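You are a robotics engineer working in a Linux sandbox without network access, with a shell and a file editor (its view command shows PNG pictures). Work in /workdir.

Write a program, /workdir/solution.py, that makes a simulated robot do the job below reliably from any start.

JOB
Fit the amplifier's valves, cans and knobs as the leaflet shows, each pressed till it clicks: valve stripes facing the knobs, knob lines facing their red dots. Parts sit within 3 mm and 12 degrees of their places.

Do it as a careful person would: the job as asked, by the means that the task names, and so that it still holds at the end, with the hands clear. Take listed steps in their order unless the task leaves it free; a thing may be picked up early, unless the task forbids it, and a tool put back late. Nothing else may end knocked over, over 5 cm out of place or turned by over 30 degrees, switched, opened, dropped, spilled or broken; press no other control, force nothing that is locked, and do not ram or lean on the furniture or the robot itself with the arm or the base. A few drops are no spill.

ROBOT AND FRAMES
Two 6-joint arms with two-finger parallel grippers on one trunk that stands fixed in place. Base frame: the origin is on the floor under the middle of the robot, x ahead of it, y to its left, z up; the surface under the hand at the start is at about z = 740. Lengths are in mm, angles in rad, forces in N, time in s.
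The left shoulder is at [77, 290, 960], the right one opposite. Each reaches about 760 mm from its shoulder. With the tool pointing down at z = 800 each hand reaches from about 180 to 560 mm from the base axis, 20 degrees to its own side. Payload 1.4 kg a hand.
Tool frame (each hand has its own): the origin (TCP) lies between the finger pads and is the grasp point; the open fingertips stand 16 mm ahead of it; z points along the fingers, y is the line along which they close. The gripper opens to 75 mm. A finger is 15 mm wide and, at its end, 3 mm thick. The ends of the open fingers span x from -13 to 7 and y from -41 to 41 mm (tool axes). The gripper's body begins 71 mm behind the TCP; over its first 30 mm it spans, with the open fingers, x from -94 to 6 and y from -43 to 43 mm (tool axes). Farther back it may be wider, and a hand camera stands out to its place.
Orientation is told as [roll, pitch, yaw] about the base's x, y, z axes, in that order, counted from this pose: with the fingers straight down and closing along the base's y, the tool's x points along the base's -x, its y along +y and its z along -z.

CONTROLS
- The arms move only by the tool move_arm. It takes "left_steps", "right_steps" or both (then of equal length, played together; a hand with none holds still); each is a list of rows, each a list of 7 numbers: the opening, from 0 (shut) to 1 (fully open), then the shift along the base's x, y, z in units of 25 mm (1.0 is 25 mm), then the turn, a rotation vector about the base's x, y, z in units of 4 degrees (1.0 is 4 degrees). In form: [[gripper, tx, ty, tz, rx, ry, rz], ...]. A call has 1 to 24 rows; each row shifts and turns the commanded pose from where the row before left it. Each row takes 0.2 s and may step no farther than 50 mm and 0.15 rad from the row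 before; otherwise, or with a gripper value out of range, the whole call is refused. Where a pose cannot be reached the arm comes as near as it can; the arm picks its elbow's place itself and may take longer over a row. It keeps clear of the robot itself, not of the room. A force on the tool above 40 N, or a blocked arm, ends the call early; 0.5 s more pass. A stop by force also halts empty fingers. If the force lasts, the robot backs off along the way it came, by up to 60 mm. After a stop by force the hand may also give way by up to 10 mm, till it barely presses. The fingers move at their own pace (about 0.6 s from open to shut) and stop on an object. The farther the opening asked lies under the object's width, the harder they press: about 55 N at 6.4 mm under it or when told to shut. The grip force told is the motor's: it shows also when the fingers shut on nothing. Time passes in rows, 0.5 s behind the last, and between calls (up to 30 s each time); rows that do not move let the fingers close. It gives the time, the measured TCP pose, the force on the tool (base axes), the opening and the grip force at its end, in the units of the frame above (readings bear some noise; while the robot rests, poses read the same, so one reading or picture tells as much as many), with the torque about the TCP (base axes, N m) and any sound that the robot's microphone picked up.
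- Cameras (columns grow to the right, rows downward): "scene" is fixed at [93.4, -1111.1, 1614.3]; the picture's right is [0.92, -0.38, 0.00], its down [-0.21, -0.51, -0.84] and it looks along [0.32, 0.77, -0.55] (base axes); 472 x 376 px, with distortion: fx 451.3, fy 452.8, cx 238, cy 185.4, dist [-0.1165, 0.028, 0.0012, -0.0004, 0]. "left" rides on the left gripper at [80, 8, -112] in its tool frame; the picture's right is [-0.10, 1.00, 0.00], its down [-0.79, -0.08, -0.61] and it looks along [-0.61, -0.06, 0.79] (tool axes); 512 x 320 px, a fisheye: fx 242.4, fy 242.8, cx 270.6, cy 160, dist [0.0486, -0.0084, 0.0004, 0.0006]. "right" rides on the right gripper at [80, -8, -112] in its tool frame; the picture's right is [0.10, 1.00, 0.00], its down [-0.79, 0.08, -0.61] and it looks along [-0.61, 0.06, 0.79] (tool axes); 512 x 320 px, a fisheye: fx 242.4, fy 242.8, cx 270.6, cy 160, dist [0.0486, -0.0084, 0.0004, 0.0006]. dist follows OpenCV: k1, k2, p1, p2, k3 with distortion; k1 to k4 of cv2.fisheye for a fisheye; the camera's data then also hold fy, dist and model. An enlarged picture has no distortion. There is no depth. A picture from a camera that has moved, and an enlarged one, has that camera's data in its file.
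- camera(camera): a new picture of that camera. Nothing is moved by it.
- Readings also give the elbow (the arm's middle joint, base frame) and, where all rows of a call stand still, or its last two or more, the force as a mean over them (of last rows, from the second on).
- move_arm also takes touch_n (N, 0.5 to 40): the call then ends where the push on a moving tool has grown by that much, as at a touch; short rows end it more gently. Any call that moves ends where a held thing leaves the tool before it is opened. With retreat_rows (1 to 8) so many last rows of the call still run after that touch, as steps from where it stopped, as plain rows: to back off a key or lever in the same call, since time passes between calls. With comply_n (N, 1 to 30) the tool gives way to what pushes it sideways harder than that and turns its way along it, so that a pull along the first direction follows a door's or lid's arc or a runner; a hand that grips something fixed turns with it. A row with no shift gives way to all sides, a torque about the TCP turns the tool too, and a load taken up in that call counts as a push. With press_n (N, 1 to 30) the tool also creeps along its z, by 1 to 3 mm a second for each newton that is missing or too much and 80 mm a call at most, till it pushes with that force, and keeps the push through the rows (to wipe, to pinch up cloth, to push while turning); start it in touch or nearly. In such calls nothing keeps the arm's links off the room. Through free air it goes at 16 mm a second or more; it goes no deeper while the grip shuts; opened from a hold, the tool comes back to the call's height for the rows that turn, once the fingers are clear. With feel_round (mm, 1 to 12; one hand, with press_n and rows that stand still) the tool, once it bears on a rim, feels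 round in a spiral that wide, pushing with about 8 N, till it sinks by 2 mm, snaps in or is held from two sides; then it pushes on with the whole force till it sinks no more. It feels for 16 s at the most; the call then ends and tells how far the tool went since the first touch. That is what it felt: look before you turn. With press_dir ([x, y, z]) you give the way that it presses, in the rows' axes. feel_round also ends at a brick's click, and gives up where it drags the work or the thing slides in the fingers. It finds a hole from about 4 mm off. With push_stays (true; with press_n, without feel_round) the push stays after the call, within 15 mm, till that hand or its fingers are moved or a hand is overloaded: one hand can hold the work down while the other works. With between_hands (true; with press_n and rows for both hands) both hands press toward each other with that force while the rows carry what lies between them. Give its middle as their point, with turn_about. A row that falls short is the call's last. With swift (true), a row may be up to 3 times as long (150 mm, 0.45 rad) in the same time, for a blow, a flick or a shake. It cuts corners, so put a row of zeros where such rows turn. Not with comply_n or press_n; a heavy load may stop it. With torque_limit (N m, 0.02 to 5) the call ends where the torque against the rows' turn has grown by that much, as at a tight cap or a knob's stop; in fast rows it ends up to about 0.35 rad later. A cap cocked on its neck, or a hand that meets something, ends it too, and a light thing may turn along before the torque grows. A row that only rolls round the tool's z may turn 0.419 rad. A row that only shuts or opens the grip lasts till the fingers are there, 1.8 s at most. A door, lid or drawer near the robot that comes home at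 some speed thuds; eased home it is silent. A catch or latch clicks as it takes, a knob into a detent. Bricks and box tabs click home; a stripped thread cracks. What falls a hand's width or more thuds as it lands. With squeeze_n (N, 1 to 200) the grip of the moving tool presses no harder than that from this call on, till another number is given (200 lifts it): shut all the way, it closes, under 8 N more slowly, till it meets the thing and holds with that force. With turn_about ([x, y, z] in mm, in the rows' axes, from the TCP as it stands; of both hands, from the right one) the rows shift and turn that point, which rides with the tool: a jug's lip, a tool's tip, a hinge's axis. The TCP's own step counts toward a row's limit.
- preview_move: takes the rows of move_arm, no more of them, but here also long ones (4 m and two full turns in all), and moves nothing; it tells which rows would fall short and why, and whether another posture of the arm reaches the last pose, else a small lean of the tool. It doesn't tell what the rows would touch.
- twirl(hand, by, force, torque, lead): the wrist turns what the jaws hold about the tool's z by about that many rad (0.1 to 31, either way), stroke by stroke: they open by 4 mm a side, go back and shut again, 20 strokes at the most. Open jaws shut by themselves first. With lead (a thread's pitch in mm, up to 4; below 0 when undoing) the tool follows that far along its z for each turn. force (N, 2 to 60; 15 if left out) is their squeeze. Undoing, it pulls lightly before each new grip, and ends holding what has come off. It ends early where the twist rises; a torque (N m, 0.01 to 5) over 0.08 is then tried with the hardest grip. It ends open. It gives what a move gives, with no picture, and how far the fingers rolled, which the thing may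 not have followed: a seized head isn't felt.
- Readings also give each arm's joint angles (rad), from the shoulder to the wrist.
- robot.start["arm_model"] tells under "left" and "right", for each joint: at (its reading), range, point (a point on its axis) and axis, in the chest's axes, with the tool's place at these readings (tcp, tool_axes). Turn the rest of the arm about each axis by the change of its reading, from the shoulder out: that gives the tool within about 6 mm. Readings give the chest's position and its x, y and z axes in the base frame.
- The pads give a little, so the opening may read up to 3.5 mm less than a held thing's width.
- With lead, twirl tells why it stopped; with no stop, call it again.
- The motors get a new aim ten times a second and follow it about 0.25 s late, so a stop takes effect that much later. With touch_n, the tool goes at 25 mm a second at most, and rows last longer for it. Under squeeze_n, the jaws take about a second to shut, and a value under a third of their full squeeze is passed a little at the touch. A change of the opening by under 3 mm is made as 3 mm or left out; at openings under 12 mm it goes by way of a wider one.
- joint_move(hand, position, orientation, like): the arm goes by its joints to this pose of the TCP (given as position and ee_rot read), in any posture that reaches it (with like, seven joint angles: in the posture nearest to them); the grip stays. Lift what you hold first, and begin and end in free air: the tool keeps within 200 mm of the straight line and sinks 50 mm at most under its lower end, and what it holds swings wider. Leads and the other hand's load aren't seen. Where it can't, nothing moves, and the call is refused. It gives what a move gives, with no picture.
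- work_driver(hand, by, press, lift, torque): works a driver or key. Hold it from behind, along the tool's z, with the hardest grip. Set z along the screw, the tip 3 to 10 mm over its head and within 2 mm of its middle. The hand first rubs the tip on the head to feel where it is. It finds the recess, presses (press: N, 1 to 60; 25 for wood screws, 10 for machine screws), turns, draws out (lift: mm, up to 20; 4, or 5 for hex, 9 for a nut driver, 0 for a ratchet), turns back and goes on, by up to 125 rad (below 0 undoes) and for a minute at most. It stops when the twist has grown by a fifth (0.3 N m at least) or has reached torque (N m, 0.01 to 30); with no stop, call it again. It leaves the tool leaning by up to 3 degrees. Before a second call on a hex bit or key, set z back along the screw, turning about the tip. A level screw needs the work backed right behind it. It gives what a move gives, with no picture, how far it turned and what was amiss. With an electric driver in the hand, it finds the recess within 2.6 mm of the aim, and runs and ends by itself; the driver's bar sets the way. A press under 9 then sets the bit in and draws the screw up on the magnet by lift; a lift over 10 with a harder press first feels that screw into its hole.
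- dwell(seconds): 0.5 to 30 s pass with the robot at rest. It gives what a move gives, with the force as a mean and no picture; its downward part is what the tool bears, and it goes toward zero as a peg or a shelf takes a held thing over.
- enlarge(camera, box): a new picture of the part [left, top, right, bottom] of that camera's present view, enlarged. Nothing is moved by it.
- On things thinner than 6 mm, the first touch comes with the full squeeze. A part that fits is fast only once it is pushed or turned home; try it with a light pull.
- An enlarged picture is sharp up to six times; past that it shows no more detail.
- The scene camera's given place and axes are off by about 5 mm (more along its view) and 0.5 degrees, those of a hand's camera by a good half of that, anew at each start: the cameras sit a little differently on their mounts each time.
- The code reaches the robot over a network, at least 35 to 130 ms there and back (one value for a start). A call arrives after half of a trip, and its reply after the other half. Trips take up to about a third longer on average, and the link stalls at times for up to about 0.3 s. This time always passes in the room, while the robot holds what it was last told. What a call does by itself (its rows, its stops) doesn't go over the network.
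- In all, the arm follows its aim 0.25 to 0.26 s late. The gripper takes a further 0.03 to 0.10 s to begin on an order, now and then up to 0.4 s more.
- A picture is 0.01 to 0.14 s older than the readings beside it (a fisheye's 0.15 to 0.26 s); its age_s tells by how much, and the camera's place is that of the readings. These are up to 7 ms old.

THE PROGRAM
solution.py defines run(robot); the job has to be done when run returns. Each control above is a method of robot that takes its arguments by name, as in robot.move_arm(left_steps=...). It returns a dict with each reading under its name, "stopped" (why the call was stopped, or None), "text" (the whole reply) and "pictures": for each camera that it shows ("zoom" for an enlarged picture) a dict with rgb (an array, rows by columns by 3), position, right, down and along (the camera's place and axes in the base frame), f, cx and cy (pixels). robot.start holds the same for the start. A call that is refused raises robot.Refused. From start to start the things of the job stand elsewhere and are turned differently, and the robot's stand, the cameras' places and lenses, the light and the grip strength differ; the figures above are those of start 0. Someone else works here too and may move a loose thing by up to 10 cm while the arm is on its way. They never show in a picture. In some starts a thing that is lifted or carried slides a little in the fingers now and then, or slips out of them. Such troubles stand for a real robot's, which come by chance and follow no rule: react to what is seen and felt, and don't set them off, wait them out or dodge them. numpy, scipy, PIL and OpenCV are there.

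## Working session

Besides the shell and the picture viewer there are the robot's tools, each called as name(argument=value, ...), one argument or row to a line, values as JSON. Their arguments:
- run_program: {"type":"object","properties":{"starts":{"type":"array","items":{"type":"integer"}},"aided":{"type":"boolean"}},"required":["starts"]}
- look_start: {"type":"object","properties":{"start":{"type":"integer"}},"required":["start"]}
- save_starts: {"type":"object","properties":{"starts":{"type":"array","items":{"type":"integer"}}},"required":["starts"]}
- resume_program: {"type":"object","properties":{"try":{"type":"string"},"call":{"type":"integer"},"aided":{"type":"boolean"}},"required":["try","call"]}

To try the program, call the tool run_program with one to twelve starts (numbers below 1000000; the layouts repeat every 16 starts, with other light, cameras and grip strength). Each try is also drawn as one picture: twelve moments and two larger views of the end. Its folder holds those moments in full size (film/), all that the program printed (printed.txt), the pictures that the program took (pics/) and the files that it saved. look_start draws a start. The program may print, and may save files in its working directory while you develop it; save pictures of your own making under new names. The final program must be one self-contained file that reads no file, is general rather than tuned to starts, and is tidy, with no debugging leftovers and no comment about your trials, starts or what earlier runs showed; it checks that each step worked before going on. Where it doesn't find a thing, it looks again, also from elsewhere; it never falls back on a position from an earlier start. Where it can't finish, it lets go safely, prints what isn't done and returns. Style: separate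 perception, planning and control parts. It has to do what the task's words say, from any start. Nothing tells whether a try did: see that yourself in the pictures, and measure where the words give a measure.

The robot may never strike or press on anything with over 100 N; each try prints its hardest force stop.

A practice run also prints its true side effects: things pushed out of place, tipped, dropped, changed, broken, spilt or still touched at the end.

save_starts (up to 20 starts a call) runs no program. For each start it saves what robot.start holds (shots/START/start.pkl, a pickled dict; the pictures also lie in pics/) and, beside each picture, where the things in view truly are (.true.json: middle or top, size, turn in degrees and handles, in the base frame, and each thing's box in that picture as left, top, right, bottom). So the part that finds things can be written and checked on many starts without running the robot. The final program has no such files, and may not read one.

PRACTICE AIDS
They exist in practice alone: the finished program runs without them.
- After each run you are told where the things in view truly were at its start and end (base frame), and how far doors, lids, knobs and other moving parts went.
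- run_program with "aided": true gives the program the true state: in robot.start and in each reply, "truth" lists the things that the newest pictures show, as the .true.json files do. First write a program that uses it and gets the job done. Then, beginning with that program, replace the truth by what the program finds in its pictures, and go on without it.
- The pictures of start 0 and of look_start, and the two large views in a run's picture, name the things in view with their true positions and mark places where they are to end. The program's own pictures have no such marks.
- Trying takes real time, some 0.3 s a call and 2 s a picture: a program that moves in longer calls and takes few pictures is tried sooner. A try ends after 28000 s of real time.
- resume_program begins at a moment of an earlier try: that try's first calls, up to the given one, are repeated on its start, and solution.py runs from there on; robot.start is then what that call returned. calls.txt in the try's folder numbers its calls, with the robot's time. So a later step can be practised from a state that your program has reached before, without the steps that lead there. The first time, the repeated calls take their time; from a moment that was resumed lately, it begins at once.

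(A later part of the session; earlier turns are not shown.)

```bash
cd /workdir; sed -n 330,650p src/g_job.py
```

```text
                views[-1].slack = 2.0
            self.check_grip()
            seen = self.measure_held(views, 2)
        return seen

    def homes(self, place):
        """The poses at which the held part would be home."""
        home = self.scene.home(self.part.kind, place)
        return home @ pose(turn(2, np.arange(0, 360, 10 if self.part.kind.facing is None else 360) * DEG))

    def bring_home(self):
        """Fits the held part, after passing it between the hands until one can."""
        kind, place, rooms = self.part.kind, self.places[0], self.rooms_alone()
        values = grasp_values(rooms, kind, self.scene.home(kind, place))
        for _ in range(6):
            if not self.inspect():
                break
            homes = self.homes(place)
            costs = fit_costs(rooms[self.holder], kind, homes[0], inverse(homes[0]) @ homes @ self.grasp)
            direct = costs.min() if self.part.oriented() else np.inf
            meeting = Meeting(np.inf)
            if direct > HANDOVER_COST + 1:
                meeting = plan_meeting(rooms, kind, self.holder, self.grasp,
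                                       expected_values(self.part, values[OTHER[self.holder]]), self.rng)
            if np.isfinite(direct) and direct <= meeting.cost:
                return self.fit(place, homes[np.argmin(costs)])
            if not np.isfinite(meeting.cost):
                break
            self.hand_over(meeting)
        self.put_down()
        raise Trouble(f"no hand could take the {kind.name} to its place")

    def hand_over(self, meeting):
        giver, taker, part, kind = self.holder, OTHER[self.holder], self.part, self.part.kind
        self.make_way(giver, [self.calibration.tool(giver, meeting.giver)])
        self.go(giver, meeting.giver)
        self.arms.set_opening(taker, open_width(kind))
        views = [self.look_at_held(giver)]
        if self.move_to_part(taker, self.held(), views, mark=0, flattest=-20):
            views.append(self.look_at_held(taker))
        self.go_to(taker, backed_off(self.held().pose @ meeting.grasp, 60))
        views.append(self.look_at_held(taker))
        for view in views:
            view.slack = 3.0 if view.hand == giver else 1.0
        views[-1].slack = 0.2
        planned, solids = self.held().pose, self.scene.solids()
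        T, score, _ = fit_held(kind, planned, self.arms.tool(giver), views, solids, 3)
        tool = T @ meeting.grasp
        if score < 0.5 or np.linalg.norm(apply(tool, PAD) - apply(planned @ meeting.grasp, PAD)) > 7:
            self.grasp = inverse(T) @ self.arms.tool(giver)
            raise Trouble(f"the {kind.name} has slid in the {giver} hand")
        for back in (30, 12, 0):
            self.arms.reach(taker, backed_off(tool, back), 8, 1.5, 3)
        grasp = centred(inverse(T) @ self.arms.tool(taker))
        self.arms.shut(taker)
        if not self.gripping(taker, kind):
            self.arms.set_opening(taker, open_width(kind))
            self.arms.slide(taker, backed_off(tool, 60))
            raise Trouble(f"the {taker} hand missed the {kind.name}")
        self.arms.set_opening(giver, open_width(kind))
        self.hold(taker, part, grasp)
        part.may_have_rolled(kind.roll_in_grip)
        self.arms.slide(giver, backed_off(self.arms.tool(giver), 60), 10)
        self.check_grip()

    def above(self, home, height):
        return shifted(home, height * UP) @ self.grasp

    def height(self):
        return self.held().pose[2, 3] - PLATE_Z

    def fit(self, place, home):
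        """Brings the held part over its place, lets it in, presses it home and lets go."""
        hand, kind = self.holder, self.part.kind
        anchor = self.approach(home)
        try:
            self.insert(home, anchor)
            clicked = self.press(hand, self.HELD_PRESSES)
            if not clicked and self.places[1:]:
                self.places.pop(0)
                raise Trouble(f"the {kind.name} does not click in this place, and may belong in the other")
        except Trouble:
            if self.gripping(hand, kind):
                self.arms.slide(hand, shifted(self.arms.tool(hand), max(kind.hover + 8 - self.height(), 1) * UP), 6)
            raise
        if clicked:
            self.note_fitted(kind, place)
        else:
            self.note_standing(kind, place)
        self.let_go(open_width(kind) - 4)

    def note_fitted(self, kind, place):
        self.scene.fitted.append((kind, place))
        self.shunned, self.doubted, self.top_presses = [], [], []
        self.arms.clicked = False

    def note_standing(self, kind, place):
        """Notes a part that is in its place but not clicked home."""
        self.scene.loose.append(Part(kind, shifted(self.scene.home(kind, place), 1.5 * UP)))
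        self.top_presses += [(self.scene.loose[-1], place)] * 3

    def note_pop(self, postures):
        """Takes the fitted part that was nearest to the hands to be the one that was heard to come loose."""
        centres, radii = map(np.concatenate, zip(*(arm_balls(self.calibration, hand, q, self.carried(hand))
                                                   for hand, q in postures.items())))
        gaps = {(kind, place): min((solid.distance(centres) - radii).min() for solid in part_solids(kind, self.scene.home(kind, place)))
                for kind, place in self.scene.fitted if not self.scene.covered(kind, place)}
        if gaps and min(gaps.values()) < 25:
            kind, place = min(gaps, key=gaps.get)
            print(f"A {kind.name} has come loose.")
            self.scene.fitted.remove((kind, place))
            self.note_standing(kind, place)

    def approach(self, home):
        """Takes the held part to just above its place, after posting the other hand's camera
        where it sees that place. Gives that camera's view of the plate, or None."""
        hand, helper, kind = self.holder, OTHER[self.holder], self.part.kind
        low, high, places = kind.rim + 6, kind.hover + 8, len(self.calibration.places)
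        way = [self.above(home, low), self.above(home, 0), self.above(home, high), backed_off(self.above(home, 0), 45)]
        self.make_way(hand, way)
        self.go(hand, lifted(self.room(hand), self.calibration.joints(hand, way[2])[0], self.carried(hand)))
        views, anchor = [self.look(hand, home[:3, 3], 120, search=True)], None
        hovering = Part(kind, shifted(home, low * UP), self.part.odds)
        for _ in range(3):
            if self.move_to_post(helper, hovering, views[1:], way):
                anchor = self.look(helper, home[:3, 3] + 15 * UP, 95, search=True)
                views.append(anchor)
                if anchor.dots >= 8:
                    break
        if not any(view.dots for view in views):
            self.find_amplifier(helper)
        if len(self.calibration.places) > places:
            raise Trouble("the amplifier has moved")
        self.go_to(hand, way[2])
        return anchor

    def insert(self, home, anchor):
        """Lines the held part up with its place and lets it in, trying round about if it does not go."""
        hand, kind = self.holder, self.part.kind
        self.arms.clicked = False
        self.align(home, anchor, 3)
        self.arms.reach(hand, self.above(home, kind.hover + 6), 6, 1.5)
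        for height in np.arange(kind.hover - 13, kind.rim + 10, -15):
            self.lower(home, height)
        for x, y, roll in self.SEARCH:
            aim = home @ pose(turn(2, roll * DEG), (x, y, 0))
            self.lower(aim, kind.rim + 6, 0.4)
            self.align(home, anchor, 1.5)
            if self.let_in(aim):
                return
        raise Trouble(f"the {kind.name} does not go into its place")

    def lower(self, home, height, learn=0.0):
        """Moves the held part to a height above its place at which nothing should be in its way."""
        self.arms.slide(self.holder, self.above(home, height), 6, learn)
        if np.linalg.norm(self.arms.miss(self.holder, self.above(home, height))) > 6.5:
            raise Trouble(f"the {self.part.kind.name} is held up above its place")

    def align(self, home, anchor, play):
        """Measures the held part against the plate, with both cameras if the other is at its post."""
        hand, kind = self.holder, self.part.kind
        views = [self.look_at_held(hand)]
        if anchor and joint_travel(anchor.q, self.arms.joints(anchor.hand)) < 6:
            views.append(self.look_at_held(anchor.hand))
            self.scene.fix_like(views[-1], anchor)
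        for view in views:
            view.slack = view.slack if view.dots else 1.5
        if not self.measure_held(views, play):
            raise Trouble(f"the {kind.name} does not sit in the {hand} hand as it should")
        if not self.part.oriented():
            raise Trouble(f"the mark of the {kind.name} has to be looked at again")
        if not all(can_seat(self.rooms_alone()[hand], kind, self.above(home, height)) for height in (0, kind.rim + 6)):
            raise Trouble(f"the {kind.name} cannot be fitted as it is held")

    def let_in(self, home):
        """Lowers the held part gently, correcting it on the way; tells whether it went in."""
        hand, rim = self.holder, self.part.kind.rim
        tip = apply(inverse(self.grasp), -rim / 2 * UP)
        for height in (rim + 3.5, rim + 2, rim + 1.5):
            self.arms.slide(hand, self.above(home, height), 3, 0.4)
            if np.linalg.norm(self.arms.miss(hand, self.above(home, height), tip)[:2]) < 0.7:
                break
        for height, stuck in ((rim - 7, rim - 2.5), (0, 5.5)):
            self.arms.slide(hand, self.above(home, height), 3)
            if self.height() > stuck:
                self.arms.push(hand, 6)
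            if self.height() > stuck:
                self.arms.slide(hand, self.above(home, rim + 9), 5)
                return False
        return True

    def press(self, hand, forces):
        """Presses down, harder each time; tells whether there was a click."""
        q = self.arms.joints(hand)
        self.make_way(hand, self.calibration.tool(hand, q + np.array([[0.5], [1]]) * HARDEST_PRESS * pressing_lead(hand, q)))
        for force in forces:
            self.arms.push(hand, force)
            if self.arms.clicked:
                return True
            if self.arms.pops:
                raise Trouble("a part came loose")
        return False

    def press_on_top(self, part, place):
        """Presses a part that stands in its place with the fingertips, which cannot cock it as a grip can."""
        pick = min((plan_top_press(room, part, self.shunned) for room in self.rooms_alone(part).values()),
                   key=lambda pick: pick.cost)
        if not np.isfinite(pick.cost):
            raise Trouble(f"no hand can press on the {part.kind.name}")
        hand, (above, tool) = pick.hand, pick.way
        self.shunned.append(tool)
        self.make_way(hand, pick.way)
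        self.arms.set_opening(hand, pick.opening)
        self.go_to(hand, above)
        (score,), (sight,) = agreement(part.kind, part.pose[None], [self.look(hand, part.middle, 130)], self.scene.solids(part))
        if sight > 0.3 and score < 0.3:
            self.top_presses = []
            raise Trouble(f"the {part.kind.name} no longer stands in its place")
        self.arms.reach(hand, shifted(tool, 5 * UP), 6, 1.0)
        self.arms.slide(hand, shifted(tool, -0.5 * UP), 3)
        if self.press(hand, self.TOP_PRESSES):
            self.scene.loose.remove(part)
            self.note_fitted(part.kind, place)
        self.arms.slide(hand, above, 8)

    def let_go(self, opening):
        hand = self.holder
        self.hold(None, None, None)
        self.arms.set_opening(hand, opening)
        self.arms.slide(hand, backed_off(self.arms.tool(hand), 45), 10)

    def put_down(self):
        """Sets the held part down on a free piece of the table."""
        hand, part = self.holder, self.part
        tool = plan_rest(self.rooms_alone()[hand], part.kind, self.grasp, self.rng)
        if tool is None:
            raise Trouble(f"there is nowhere to set the {part.kind.name} down")
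        self.make_way(hand, [tool, shifted(tool, 30 * UP)])
        self.go_to(hand, shifted(tool, 30 * UP))
        self.arms.slide(hand, shifted(tool, 8 * UP), 6, 0.5)
        self.arms.slide(hand, tool, 3)
        self.scene.loose.append(Part(part.kind, self.held().pose))
        self.let_go(open_width(part.kind))

    def recover(self):
        """Gets both hands clear after trouble, keeping hold of a part if one is still held."""
        self.arms.wait()
        self.shaken = self.holder is not None
        while self.arms.pops:
            self.note_pop(self.arms.pops.pop())
        if self.holder and not self.gripping(self.holder, self.part.kind):
            hand, kind = self.holder, self.part.kind
            fallen = self.held().middle * [1, 1, 0] + 765 * UP
            self.scene.loose.append(Part(kind, pose(p=fallen - kind.middle)))
            self.hold(None, None, None)
            self.arms.set_opening(hand, max(open_width(kind), self.arms.width(hand) + 8))
        for hand in sorted(HANDS, key=lambda hand: hand == self.holder):
            self.escape(hand)

    def fit_all(self):
        """Fits the parts in the leaflet's order, trying again after trouble, and with a new grasp if that goes on."""
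        troubled, setbacks, steps, most = False, 0, 0, len(self.scene.fitted)
        while steps < self.PATIENCE:
            steps = 0 if len(self.scene.fitted) > most else steps + 1
            most = max(most, len(self.scene.fitted))
            try:
                if troubled or self.arms.pops:
                    self.recover()
                    troubled = False
                kind = next(filter(self.scene.open_places, KINDS), None)
                if kind is None:
                    return
                if self.holder and (setbacks >= 4 or self.top_presses or self.part.kind is not kind):
                    setbacks = 0
                    self.put_down()
                if self.top_presses:
                    self.press_on_top(*self.top_presses.pop())
                elif self.holder:
                    self.bring_home()
                else:
                    part, place, hand = self.choose(kind)
                    self.places = [place] + [other for other in self.scene.open_places(kind) if other != place and kind is CAN]
                    setbacks = 0
                    self.pick_up(part, place, hand)
            except Trouble as trouble:
                troubled, setbacks = True, setbacks + 1
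                print(f"Trying again: {trouble}.")
        raise Trouble("too many tries have come to nothing")

    def finish(self):
        """Leaves nothing in the hands and takes them clear."""
        for _ in range(3):
            try:
                self.recover()
                if self.holder:
                    self.put_down()
                for hand in HANDS:
                    self.park(hand)
                return
            except Trouble as trouble:
                print(f"While clearing the hands: {trouble}.")


def run(robot):
    fitter = Fitter(robot)
    try:
        for _ in range(3):
            fitter.fit_all()
            fitter.review()
            if not any(map(fitter.scene.open_places, KINDS)):
                break
    except Trouble as trouble:
        print(f"Stopping: {trouble}.")
    fitter.finish()
    missing = [kind.name for kind in KINDS for _ in fitter.scene.open_places(kind)]
    print("Not fitted: " + ", ".join(missing) + "." if missing else "All parts are fitted and have clicked home.")
```

```bash
cd /workdir; sed -n 1,300p src/e_planning.py
```

```text
# ======================================================================================
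# Planning: room around the arms, paths, viewpoints and grasps
# ======================================================================================

FINGER = np.array([
    (6, 14, 2), (2, 14, 2), (-2, 14, 2), (5.7, 9, 2.3), (-6, 9, 2.3), (5.3, 3, 2.7), (-2, 3, 2.7), (-10, 2, 2.7),
    (5, -4, 3.2), (-5, -5, 3.3), (-15, -5, 3.3), (4, -12, 4.3), (-8, -13, 4.5), (-21, -13, 4.5),
    (2, -22, 6.3), (-13, -23, 6.5), (-28, -23, 6.5), (0, -33, 9.5), (-19, -34, 9.5), (-37, -34, 9),
    (-3, -49, 13.5), (-26, -49, 13.5), (-48, -49, 12), (-68, -54, 10), (-86, -57, 9)], float)
PALM = np.array([(x, y, -77, 18) for x in (-2, -30, -56, -82) for y in (-30, 0, 30)]
                + [(-44, 0, z, 36) for z in (-105, -135, -165)] + [(-82, 0, -98, 20)]
                + [(x, 0, -122, 14) for x in (0, 22, 44, 64)], float)
TRAVEL_Z = 866.0
FIXED_SOLIDS = [box(np.eye(4), (-500, -1500, 0), (1500, 1500, TABLE_Z - 1.5)),
                box(np.eye(4), (-200, -400, 0), (150, 400, 1000)), box(np.eye(4), (-200, -110, 0), (90, 110, 1400))]
ANY_PARTS = box(np.eye(4), (250, -700, 0), (900, 700, 846))


def hand_balls(hand, opening):
    """Balls (x, y, z, radius) that cover a hand, in its tool frame."""
    x, z, r = FINGER.T
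    fingers = [np.stack([x, side * (opening / 2 + r), z, r], 1) for side in (-1, 1)]
    sliders = [(x, side * (opening / 2 + 18), -69, 13) for x in (0, -28, -56, -84) for side in (-1, 1)]
    return np.vstack(fingers + [sliders, PALM, (87, 8 * SIDE[hand], -121, 26)])


def part_balls(kind, T):
    """Balls that roughly cover a part."""
    rows = [(*apply(T, (0, 0, z)), 1.15 * r) for r, low, high in kind.drums
            for z in np.linspace(low + min(r, high - low) / 2, high - min(r, high - low) / 2, int((high - low) / r) + 1)]
    return np.array(rows)


def arm_balls(calibration, hand, q, carried):
    """Centres and radii of balls that cover an arm at q, with those `carried` in its tool frame."""
    tool, points, axes = arm_chain(hand, q + calibration.joint_error(hand, q))
    _, shoulder, elbow, wrist, neck, _ = np.moveaxis(points, -2, 0)
    crook = elbow + 55 * unit(np.cross(wrist - elbow, axes[..., 1, :]))
    motor = SIDE[hand] * axes[..., 4, :]
    links = [shoulder + (elbow - shoulder) * k for k in (0.82, 1)]
    links += [crook + (wrist - crook) * k for k in (0, 0.2, 0.4, 0.6, 0.8, 1)]
    links += [0.85 * neck + 0.15 * wrist + motor * k for k in (0, 32, 60)]
    centres = np.concatenate([apply(tool, carried[:, :3]), np.stack(links, -2)], -2)
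    return (apply(calibration.base(hand, calibration.terms[hand]), centres),
            np.concatenate([carried[:, 3], [55] * 3, [45] * 8]))


def ball_gap(a, a_radii, b, b_radii):
    """The least gap between two sets of balls."""
    square = np.sum(a**2, -1)[..., :, None] + np.sum(b**2, -1)[..., None, :] - 2 * a @ np.swapaxes(b, -1, -2)
    return np.min(np.sqrt(np.maximum(square, 0)) - a_radii[:, None] - b_radii, (-2, -1))


class Room:
    """What one arm must keep clear of: solids, and the other arm as balls."""
    FAR = 40.0

    def __init__(self, calibration, hand, solids, other_arm=None):
        self.calibration, self.hand, self.solids, self.other_arm = calibration, hand, FIXED_SOLIDS + solids, other_arm

    def overhead(self):
        """The room above all places where a part may stand."""
        return Room(self.calibration, self.hand, [ANY_PARTS])

    def gaps(self, centres, radii):
        """The gap between each ball and the solids, up to FAR."""
        gaps = np.full(centres.shape[:-1], self.FAR)
        radii = np.broadcast_to(radii, gaps.shape)
        for solid in self.solids:
            reach = np.abs(solid.pose[:3, :3]) @ solid.half + self.FAR / 2
            near = np.abs(centres[..., 2] - solid.pose[2, 3]) < reach[2] + radii
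            for k in (0, 1):
                near &= np.abs(centres[..., k] - solid.pose[k, 3]) < reach[k] + radii
            gaps[near] = np.minimum(gaps[near], solid.distance(centres[near]) - radii[near])
        return gaps

    def clearance(self, q, carried):
        """The arm's least gap to anything, for each row of joint angles."""
        out = []
        for rows in np.array_split(q, len(q) // 200 + 1):
            centres, radii = arm_balls(self.calibration, self.hand, rows, carried)
            gap = self.gaps(centres, radii).min(-1, initial=self.FAR)
            if self.other_arm is not None:
                gap = np.minimum(gap, ball_gap(centres, radii, *self.other_arm))
            out.append(gap)
        return np.concatenate(out)

    def rate(self, tools, carried, wanted=None):
        """Joint margin and clearance at tool poses; the clearance is -FAR where they are out of reach."""
        q, margin = self.calibration.joints(self.hand, tools)
        within = margin > 0.03 if wanted is None else wanted & (margin > 0.03)
        gap = np.full(len(q), -self.FAR)
        gap[within] = self.clearance(q[within], carried)
        return margin, gap


def joint_travel(a, b):
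    """About how far (mm) the hand moves between two postures."""
    return np.linalg.norm((b - a) * [480, 480, 400, 240, 190, 130], axis=-1)


def clear_run(rooms, start, goal, carried):
    """A test for straight runs between postures, which must gain room as they leave the start and the goal."""
    ends = [room.clearance(np.array([start, goal]), carried) for room in rooms]

    def clear(a, b):
        q = np.linspace(a, b, int(joint_travel(a, b) / 10) + 2)
        gained = 0.08 * np.stack([joint_travel(start, q), joint_travel(goal, q)], 1)
        return all(np.all(room.clearance(q, carried) >= np.minimum((end + gained).min(1) - 1, 16))
                   for room, end in zip(rooms, ends))

    return clear


def sprout(hand, tree, start, goal, rng):
    """A path of a tree of paths and a posture to extend it by: toward a random posture, or by a short lift."""
    branch = tree[rng.integers(len(tree))]
    aim, margin = backward(hand, shifted(forward(hand, branch[-1]), rng.uniform(8, 50) * unit(rng.normal(size=3) + UP)))
    if margin > 0.01 and rng.uniform() < 3 / (3 + len(tree)) + 0.1:
        return branch, aim
    aim = start + rng.uniform() * (goal - start) + rng.normal(size=6) * [0.25, 0.3, 0.3, 0.4, 0.4, 0.5]
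    aim = np.clip(aim - [0, 0.3, 0, 0, 0, 0], JOINT_LOW + [0, 0.5, 0.8, 0.1, 0.3, 0.1], JOINT_HIGH - [0, 0, 0.4, 0.1, 0.3, 0.1])
    branch = min(tree, key=lambda path: joint_travel(path[-1], aim))
    return branch, branch[-1] + (aim - branch[-1]) * min(1, rng.uniform(40, 250) / joint_travel(branch[-1], aim))


def plan_path(rooms, start, goal, carried, rng):
    """Postures from start to goal with straight runs between them that are clear in each room, or None."""
    clear = clear_run(rooms, start, goal, carried)
    if clear(start, goal):
        return [start, goal]
    trees = [[[start]], [[goal]]]
    for attempt in range(500):
        grown, other = trees[attempt % 2], trees[1 - attempt % 2]
        branch, aim = sprout(rooms[0].hand, grown, start, goal, rng)
        if not clear(branch[-1], aim):
            continue
        grown.append(branch + [aim])
        meets = min(other, key=lambda path: joint_travel(path[-1], aim))
        if clear(aim, meets[-1]):
            path = branch + [aim] + meets[::-1]
            path = path[::-1] if attempt % 2 else path
            short, i = [start], 0
            while i < len(path) - 1:
                i = next(j for j in range(len(path) - 1, i, -1) if j == i + 1 or clear(path[i], path[j]))
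                short.append(path[i])
            return short
    return None


def lifted(room, q, carried):
    """A posture above q in which the hand would pass over loose parts; q itself if there is none."""
    tool = room.calibration.tool(room.hand, q)
    rise = TRAVEL_Z - np.min(apply(tool, carried[:, :3])[:, 2] - carried[:, 3])
    inward = unit((SHOULDERS[room.hand] - tool[:3, 3]) * [1, 1, 0])
    shifts = np.array([rise * (share * UP + back * inward) for share in (1, 0.6) for back in (0, 0.5, 1)])
    tools = pose(tool[:3, :3], tool[:3, 3] + shifts)
    margin, gap = room.rate(tools, carried)
    good = room.calibration.joints(room.hand, tools)[0][(margin > 0.05) & (gap > 16) & (rise > 15)]
    return next((high for high in good if clear_run([room], q, high, carried)(q, high)), good[0] if len(good) else q)


def plan_trip(room, start, goal, carried, rng):
    """Postures that lead to the goal, well above the table unless the way is short; or None."""
    stops = [start, goal]
    if joint_travel(start, goal) > 170:
        stops[1:1] = [lifted(room, q, carried) for q in stops]
    path = []
    for a, b in zip(stops, stops[1:]):
        leg = plan_path([room, room.overhead()], a, b, carried, rng) or plan_path([room], a, b, carried, rng)
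        if not leg:
            return None
        path += leg[1:] * (a is not b)
    return path


def plan_escape(room, tool, carried):
    """The best short straight way out of a tight place, as a tool pose; or None."""
    back = -tool[:3, 2]
    ways = np.vstack([unit(np.array([back, UP, back + UP])), all_axes(40)])
    tools = pose(tool[:3, :3], tool[:3, 3] + ways[:, None] * np.array([5, 10, 20, 30, 45])[:, None])
    margin, gap = (values.reshape(len(ways), -1) for values in room.rate(tools.reshape(-1, 4, 4), carried))
    worth = 2 * np.minimum(gap, 6).min(1) + np.minimum(gap, 12).mean(1) + 2 * ways @ (back + UP)
    worth[margin.min(1) <= 0.03] = -np.inf
    return tools[np.argmax(worth), -1] if np.isfinite(worth.max()) else None


def viewpoints(room, target, distances, carried, rng, flattest, count=16000):
    """Clear postures whose camera sees the target past the fingers, and the tool's pose in each."""
    azimuth = rng.uniform(-np.pi, np.pi, count)
    height = rng.uniform(np.sin(flattest * DEG), 1, count)
    outward = np.stack([np.cos(azimuth) * np.sqrt(1 - height**2), np.sin(azimuth) * np.sqrt(1 - height**2), height], 1)
    sight = along_axis(-outward, target + outward * rng.uniform(*distances, (count, 1)))
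    aside = turn(2, rng.uniform(-np.pi, np.pi, count)) @ turn(1, rng.uniform(-0.3, 0.3, count)) \
        @ turn(0, rng.uniform(-0.4, -0.2, count))
    tools = sight @ pose(aside) @ inverse(room.calibration.mount(room.hand))
    q, margin = room.calibration.joints(room.hand, tools)
    good = np.flatnonzero((margin > 0.08) & (np.abs(q[:, 4] - np.pi / 2) < 1.1))[:2000]
    good = good[room.overhead().clearance(q[good], carried) > 16][:1200]
    good = good[room.clearance(q[good], carried) > 20][:250]
    return q[good], tools[good]


def plan_view(room, now, carried, target, distances, earlier, worth, rng, flattest=25):
    """The best posture for another view of a target, or None. worth(eyes) rates places for the camera."""
    q, tools = viewpoints(room, target, distances, carried, rng, flattest)
    if len(q) == 0:
        return None
    eyes = apply(tools, room.calibration.mount(room.hand)[:3, 3])
    cost = joint_travel(now, q) / 1500 + np.linalg.norm(eyes - target, axis=1) / 250 - worth(eyes)
    for view in earlier:
        alike = (unit(eyes - target) @ unit(view.camera[:3, 3] - target))
        cost += 2 * np.exp((np.abs(alike) - 1) / 0.18)
        cost += 0.5 * np.exp(-np.sum((q - view.q)[:, 3:]**2, 1) / 0.8) * (view.hand == room.hand)
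    return q[np.argmin(cost)]


def clear_share(eyes, points, solids, balls):
    """The share of the points that each eye sees."""
    return 1 - hidden(eyes[:, None], points, solids, balls).mean(1)


def sight_worth(part, eyes, solids, balls, mark=2.0):
    """How much each eye would show of a part's outline and of where its mark may be, or of a can's ends."""
    kind = part.kind
    outline = lathe([(kind.pieces[0][0, 0], z) for z in (2, min(kind.top - 1, 18), kind.top * 0.8)], 60)
    worth = 4 * clear_share(eyes, apply(part.pose, outline), solids, balls)
    if kind is CAN:
        points, normals, odds = np.array([0 * UP, kind.top * UP]), np.array([-UP, UP]), np.full(2, 0.4)
    else:
        odds = np.roll(part.odds, 7).reshape(24, 15).sum(1)
        angles = 15 * np.flatnonzero(odds > 0.01)
        points, normals = mark_patches(kind)
        points, normals, odds = points[3, angles], normals[angles], odds[odds > 0.01]
    points, normals = apply(part.pose, points), normals @ part.pose[:3, :3].T
    seen = face_on(kind, eyes[:, None], points, normals) * ~hidden(eyes[:, None], points, solids, balls)
    return worth + mark * seen @ odds


ROLLS = 24
PITCHES = np.arange(-180, 180, 15) * DEG
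HANDOVER_COST = 2.5
SWEEP_COST = 3.0
HARDEST_PRESS = 38.0
MEETING_ZONE = np.array([[270, -220, 820], [520, 220, 1060]])


def grasp_poses(roll, pitch, height, depth):
    """Tool poses in a part's frame, with the fingertips `depth` past a point of its axis."""
    roll, pitch, height, depth = np.broadcast_arrays(roll, pitch, height, depth)
    pad = PAD * [1, 1, 0] + (16 - depth[..., None]) * UP
    return pose(turn(2, roll) @ turn(1, pitch) @ TOOL_DOWN, height[..., None] * UP) @ pose(p=-pad)


def grip_depth(kind):
    return 10 if kind.top > 20 else 7


@functools.cache
def grasps_of(kind):
    """The usual grasps, by roll (first index) and by height and pitch (second index)."""
    pitch, height = np.meshgrid(PITCHES, kind.grips)
    return grasp_poses(np.arange(ROLLS)[:, None] * 2 * np.pi / ROLLS, pitch.ravel(), height.ravel(), grip_depth(kind))


def centred(grasp):
    """The grasp after the pads have brought the part's axis midway between them."""
    part = inverse(grasp)
    axis, point = part[:3, 2], part[:3, 3]
    point = point + axis * ((PAD - point) @ axis)
    R = rotation(np.cross(axis, unit(axis * [1, 0, 1])))
    return inverse(pose(R, point * [1, 0, 1] - R @ point) @ part)


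def gap_cost(gap):
    return np.where(gap > -1.5, 8 / np.maximum(gap, 2)**1.5 + 2 * np.maximum(2 - gap, 0), np.inf)


def margin_cost(margin):
    return np.where(margin > 0.03, 0.04 / np.maximum(margin, 0.03) + 25 * np.maximum(0.1 - margin, 0), np.inf)


def open_width(kind):
    return kind.width + 14


def backed_off(tools, by):
    return tools @ pose(p=-by * UP)


def likeness(tools, shunned):
    """What counts against each tool pose for being turned like those that did not work out."""
    return sum(3 * np.exp(-np.sum((tools - tool)[:, :3, :3]**2, (1, 2))) for tool in shunned)


def stay_cost(room, kind, part, tools, opening, lift):
    """The cost of each tool pose for taking a part from its pose, or for leaving it there:
    the open hand moves along its fingers, and the shut hand straight up."""
    opened, shut = hand_balls(room.hand, opening), hand_balls(room.hand, kind.width)
    margin, gap = room.rate(tools, opened)
```

```bash
cd /workdir; sed -n 300,560p src/e_planning.py
```

```text
    margin, gap = room.rate(tools, opened)
    for poses, carried in ((backed_off(tools, 20), opened), (backed_off(tools, 45), opened),
                           (shifted(tools, lift / 2 * UP), shut), (shifted(tools, lift * UP), shut)):
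        more = room.rate(poses, carried, np.isfinite(gap_cost(gap)))
        margin, gap = np.minimum(margin, more[0]), np.minimum(gap, more[1])
    cost = gap_cost(gap) + margin_cost(margin)
    some = np.isfinite(cost)
    cost[some] += 0.5 * gap_cost(own_gap(kind, (inverse(part) @ tools)[some], opened))
    return cost


def own_gap(kind, grasps, opened):
    """The open hand's least gap to the part itself, on its way in."""
    centres = apply(np.array([backed_off(grasps, by) for by in (0, 15, 30)]), opened[:, :3])
    gaps = [solid.distance(centres) - opened[:, 3] for solid in part_solids(kind, np.eye(4))]
    return np.min(gaps, (0, 1, 3), initial=99)


def pressing_lead(hand, q):
    """How far each soft joint's command must lead for each newton that the pads push down with."""
    tool, points, axes = arm_chain(hand, q)
    return np.sum(np.cross(apply(tool, PAD)[..., None, :] - points, -UP) * axes, -1) / 1000 / JOINT_STIFFNESS


def press_cost(room, tools):
    """What counts against pressing down at each tool pose: the give of the joints, and a leaning hand."""
    q = room.calibration.joints(room.hand, tools)[0]
    lead = HARDEST_PRESS * pressing_lead(room.hand, q)
    beyond = np.maximum(np.maximum(JOINT_LOW - q - lead, q + lead - JOINT_HIGH).max(-1) + 0.05, 0)
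    return 1.5 * np.abs(lead).max(-1) + 15 * beyond + 1.5 * (1 + tools[:, 2, 2])


def fit_costs(room, kind, home, grasps):
    """The cost of fitting a part with each grasp."""
    tools = (home @ grasps).reshape(-1, 4, 4)
    cost = stay_cost(room, kind, home, tools, open_width(kind) - 4, kind.hover + 8) + press_cost(room, tools)
    return cost.reshape(grasps.shape[:-2])


def plan_top_press(room, part, shunned):
    """How a hand's fingertips can best bear on a standing part, astride a can's hole or a valve's dome."""
    kind = part.kind
    opening = 26 if kind is CAN else 13
    roll, pitch = (angles.ravel() * DEG for angles in np.meshgrid(np.arange(0, 360, 10), np.arange(-70, 71, 10)))
    tools = part.pose @ grasp_poses(roll, pitch, kind.top - kind.is_valve + 6 * np.abs(np.sin(pitch)), 0)
    ways = np.stack([shifted(tools, 25 * UP), tools], 1)
    cost = press_cost(room, tools) + likeness(tools, shunned)
    for poses in np.swapaxes(ways, 0, 1):
        margin, gap = room.rate(poses, hand_balls(room.hand, opening))
        cost += gap_cost(gap) + margin_cost(margin)
    return Pick(cost.min(), room.hand, ways[np.argmin(cost)], opening)


def can_seat(room, kind, tool):
    """Whether a hand that holds a part can be at a tool pose at all."""
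    q, margin = room.calibration.joints(room.hand, tool[None])
    return margin[0] > 0 and room.clearance(q, hand_balls(room.hand, kind.width))[0] > -2


def hands_gap(kind, hand, mine, others):
    """The gap between both open hands, for grasps of the one and of the other on the same part."""
    a, b = (np.float32(hand_balls(h, open_width(kind))) for h in (hand, OTHER[hand]))
    relative = np.float32(inverse(mine) @ others)
    return np.concatenate([ball_gap(a[:, :3], a[:, 3], apply(some, b[:, :3]), b[:, 3])
                           for some in np.array_split(relative, len(relative) // 200 + 1)])


def meeting_cost(gap):
    return np.where(gap > 3, HANDOVER_COST + 1.5 * gap_cost(gap - 2), np.inf)


@functools.cache
def grasp_costs(kind):
    """What counts against each usual height and pitch by itself."""
    return 0.5 * gap_cost(own_gap(kind, grasps_of(kind)[0], hand_balls("left", open_width(kind))))


@functools.cache
def handover_costs(kind):
    """The cost of a handover by the right hand's roll from the left's, the left's grasp and the right's."""
    grasps = grasps_of(kind)
    parts = along_axis(all_axes(80), MEETING_ZONE.mean(0)) @ pose(p=-kind.middle)
    left, right = (np.float32(backward(hand, parts[:, None, None] @ grasps)[1] > 0.15) for hand in HANDS)
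    ways = np.array([np.tensordot(left, np.roll(right, -roll, 1), ((0, 1), (0, 1))) for roll in range(ROLLS)])
    own = grasp_costs(kind)
    apart = np.einsum("ai,rbi->rab", grasps[0, :, :3, 2], grasps[:, :, :3, 2]) < 0.5
    roll, a, b = np.nonzero((ways >= 3) & apart & (own[:, None] + own < 2))
    costs = np.full(ways.shape, np.inf)
    costs[roll, a, b] = meeting_cost(hands_gap(kind, "left", grasps[0, a], grasps[roll, b])) + 6 / ways[roll, a, b]
    return costs


def grasp_values(rooms, kind, home):
    """For each hand, the cost from each usual grasp until the part is home, by way of any handovers."""
    values = {hand: fit_costs(rooms[hand], kind, home, grasps_of(kind)) for hand in HANDS}
    if kind.facing is None:
        values = {hand: np.tile(value.min(0), (ROLLS, 1)) for hand, value in values.items()}
    costs, own = handover_costs(kind), grasp_costs(kind)
    for _ in range(3):
        for roll in range(ROLLS):
            values["left"] = np.minimum(values["left"], np.min(
                costs[roll] + np.roll(values["right"] + own, -roll, 0)[:, None], 2))
            values["right"] = np.minimum(values["right"], np.min(
                costs[roll].T + np.roll(values["left"] + own, roll, 0)[:, None], 2))
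    return values


def expected_values(part, values):
    """The values of grasps by their roll from a part's x, given the odds of where its mark is."""
    odds = np.roll(part.odds, 180 // ROLLS).reshape(ROLLS, -1).sum(1)
    expected = sum(chance * np.roll(np.minimum(values, 20), roll, 0) for roll, chance in enumerate(odds))
    on_base = np.repeat(np.array(part.kind.grips) < 20, len(PITCHES))
    return expected + 1.0 * on_base * (part.kind.is_valve and not part.oriented())


@dataclass
class Pick:
    cost: float
    hand: str = None
    way: np.ndarray = None      # tool poses from the approach to the grasp
    opening: float = 0.0
    grasp: np.ndarray = None    # the grasp once the fingers have lined the part up


def pick_options(room, part, values, shunned):
    """Tool poses that would grip a part, the grasps that they give and their costs, the cheapest first.
    A lying part may be met askew, as it swivels between the closing fingers."""
    kind, lying = part.kind, part.lying
    up = np.arctan2(part.pose[2, 1], part.pose[2, 0]) if lying else 0.0
    options = np.meshgrid(up + np.arange(0, 360, 7.5) * DEG, np.arange(len(PITCHES)), np.arange(len(kind.grips)),
                          (0, 3, 6) if lying else (0,), np.array((0, -15, 15, -30, 30) if lying else (0,)) * DEG)
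    roll, pitch, grip, shallow, askew = (option.ravel() for option in options)
    height = np.array(kind.grips)[grip]
    grasps = grasp_poses(roll, PITCHES[pitch], height, np.maximum(grip_depth(kind) - shallow, 3))
    pivot = apply(part.pose, height[:, None] * UP)
    tools = pose(turn(2, askew), pivot) @ shifted(part.pose @ grasps, -pivot)
    cost = expected_values(part, values)[np.rint(roll * ROLLS / (2 * np.pi)).astype(int) % ROLLS, grip * len(PITCHES) + pitch]
    cost += 0.02 * shallow**2 + 9 * askew**2 + 1.5 * np.abs(tools[:, 2, 1]) + likeness(tools, shunned)
    order = np.flatnonzero((tools[:, 2, 2] < -0.15) & (room.calibration.joints(room.hand, tools)[1] > 0.03))
    order = order[np.argsort(cost[order])]
    return tools[order], grasps[order], cost[order]


def sweep_ways(room, part, tools, opening, side):
    """Ways for the open hand to come down round a lying part and to draw it aside with one finger,
    away from what it lies against; and their costs."""
    kind, opened = part.kind, hand_balls(room.hand, opening)
    aside = side * unit(tools[:, :3, 1] * [1, 1, 0])
    slack = (opening - kind.width) / 2
    entry = shifted(tools, (slack - 5) * aside + 0.55 * kind.width / 2 * UP + 5 * UP)
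    ends = shifted(tools, (slack + 11) * aside)
    ways = np.stack([backed_off(entry, 45), entry, shifted(entry, 16 * aside), ends], 1)
    core = apply(part.pose, np.linspace(0.1, 0.9, 5)[:, None] * kind.top * UP) + (slack + 11) * aside[:, None]
    free = room.gaps(core + 8 * UP, kind.width / 2).min(1) > 2
    cost = np.where(free, SWEEP_COST, np.inf)
    for poses in (ways[:, 1], ways[:, 3], ways[:, 2], ways[:, 0], shifted(ends, 30 * UP)):
        margin, gap = room.rate(poses, opened, np.isfinite(cost))
        cost += 0.4 * (gap_cost(gap) + margin_cost(margin))
    some = np.isfinite(cost)
    cost[some] += 0.5 * gap_cost(own_gap(kind, inverse(part.pose) @ entry[some], opened))
    return ways, cost


def plan_pick(room, part, values, shunned):
    """The best way for a hand to pick a part up, unlike the `shunned` tool poses."""
    kind, best = part.kind, Pick(np.inf)
    tools, grasps, costs = pick_options(room, part, values, shunned)
    for some in np.array_split(np.arange(len(costs)), len(costs) // 300 + 1):
        if len(some) == 0 or costs[some[0]] + 0.4 > best.cost:
            break
        ways = np.stack([backed_off(tools[some], 45), tools[some]], 1)
        choices = [(opening, ways, stay_cost(room, kind, part.pose, tools[some], opening, 30))
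                   for opening in kind.width + np.array((8, 14, 24) if part.lying else (8, 14))]
        if part.lying and costs[some[0]] + SWEEP_COST < min(best.cost, *((costs[some] + cost).min() for _, _, cost in choices)):
            choices += [(kind.width + 16, *sweep_ways(room, part, tools[some], kind.width + 16, side)) for side in (-1, 1)]
        for opening, ways, cost in choices:
            k = np.argmin(costs[some] + cost)
            if costs[some[k]] + cost[k] < best.cost:
                best = Pick(costs[some[k]] + cost[k], room.hand, ways[k], opening, grasps[some[k]])
    return best


def plan_rest(room, kind, grasp, rng, count=6000):
    """The tool pose that sets a held part down on a free piece of the table, or None.
    If the hand cannot lay it flat, it may be let go on an edge."""
    lean = rng.choice((0, 0, 0, 0, -15, 15, -30, 30, -45, 45), count) * DEG
    tilt = lean + rng.choice((90,) if kind.is_valve else (0, 90, 180), count) * DEG
    R = turn(2, rng.uniform(0, 7, count)) @ turn(1, tilt) @ turn(2, rng.uniform(0, 7, count))
    depth = np.max([radius * np.abs(np.sin(tilt)) - (z - kind.top / 2) * np.cos(tilt)
                    for radius, *ends in kind.drums for z in ends], 0)
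    middles = np.stack([rng.uniform(340, 600, count), SIDE[room.hand] * rng.uniform(100, 500, count), TABLE_Z + depth + 1], 1)
    parts = pose(R, middles) @ pose(p=-kind.middle)
    space = np.min([solid.distance(middles) for solid in room.solids[1:]], 0) - kind.top / 2
    cost = np.where(space > 25, 30 / np.maximum(space, 1) + 1 - R[:, 2, 2] + 8 * np.abs(lean), np.inf)
    some = np.isfinite(cost)
    cost[some] += stay_cost(room, kind, parts[some], parts[some] @ grasp, open_width(kind), 30)
    return parts[np.argmin(cost)] @ grasp if np.isfinite(cost.min()) else None


def meeting_poses(room, kind, grasp, rng):
    """Poses between the arms at which a hand can hold a part and let go of it, and what counts against each."""
    parts = pose(Rotation.random(4000, rng).as_matrix(), rng.uniform(*MEETING_ZONE, (4000, 3))) @ pose(p=-kind.middle)
    carried = np.vstack([hand_balls(room.hand, open_width(kind)), part_balls(kind, inverse(grasp))])
    margin, gap = room.rate(parts @ grasp, carried)
    margin = np.minimum(margin, room.calibration.joints(room.hand, backed_off(parts @ grasp, 60))[1])
    keep = np.flatnonzero((margin > 0.1) & (gap > 15))[:400]
    return parts[keep], margin_cost(margin[keep]) + (apply(parts[keep], kind.middle)[:, 2] - TABLE_Z) / 300


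def plan_showing(room, now, part, grasp, rng):
    """A posture that turns a held part's unseen sides toward the other arm's camera, or None."""
    kind, directions = part.kind, all_axes(120)
    hand = hand_balls(room.hand, kind.width)
    worth = sight_worth(Part(kind, np.eye(4), part.odds), kind.middle + 220 * directions, [],
                        (apply(grasp, hand[:, :3]), hand[:, 3]), 8)
    parts, cost = meeting_poses(room, kind, grasp, rng)
    if len(parts) == 0:
        return None
    middles = apply(parts, kind.middle)
    toward = unit(unit(SHOULDERS[OTHER[room.hand]] + (80, 0, 0) - middles) + 0.8 * UP)
    near = np.exp((np.einsum("pi,pij,dj->pd", toward, parts[:, :3, :3], directions) - 1) / 0.08)
    q = room.calibration.joints(room.hand, parts @ grasp)[0]
    cost += joint_travel(now, q) / 800 - near @ worth / near.sum(1) + np.abs(middles[:, 1] - 60 * SIDE[room.hand]) / 200
    return q[np.argmin(cost)]


@dataclass
class Meeting:
    cost: float
    giver: np.ndarray = None    # the giver's posture
    grasp: np.ndarray = None    # the taker's grasp


def plan_meeting(rooms, kind, giver, grasp, values, rng):
    """Where the giver should hold a part, and how the other hand should take it."""
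    taker, calibration = OTHER[giver], rooms[giver].calibration
    grasps = grasps_of(kind).reshape(-1, 4, 4)
    cost = (values + grasp_costs(kind)).ravel()
    some = np.flatnonzero(np.isfinite(cost) & (grasps[:, :3, 2] @ grasp[:3, 2] < 0.6))
    cost = cost[some] + meeting_cost(hands_gap(kind, giver, grasp, grasps[some]))
    keep = np.argsort(cost)[:250]
    grasps, cost = grasps[some[keep]], cost[keep]

    parts, holding = meeting_poses(rooms[giver], kind, grasp, rng)
    tools = parts[:, None] @ grasps
    cost = cost + holding[:, None] \
        + margin_cost(np.minimum(*(calibration.joints(taker, backed_off(tools, by))[1] for by in (0, 60))) - 0.05)
    for k, j in zip(*np.unravel_index(np.argsort(cost, None)[:300], cost.shape)):
        if not np.isfinite(cost[k, j]):
            break
        ways = {hand: calibration.joints(hand, np.array([tool, backed_off(tool, 60)]))[0]
                for hand, tool in ((giver, parts[k] @ grasp), (taker, tools[k, j]))}
        hands = {hand: hand_balls(hand, open_width(kind)) for hand in HANDS}
        (a, a_radii), (b, b_radii) = (arm_balls(calibration, hand, ways[hand], hands[hand]) for hand in HANDS)
        links = len(hands[giver])
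        apart = min(ball_gap(a[0, links:], a_radii[links:], b[0], b_radii), ball_gap(a[0], a_radii, b[0, links:], b_radii[links:]))
        if apart > 15 and all(rooms[hand].clearance(ways[hand], hands[hand]).min() > 12 for hand in HANDS):
            return Meeting(cost[k, j], ways[giver][0], grasps[j])
    return Meeting(np.inf)
```

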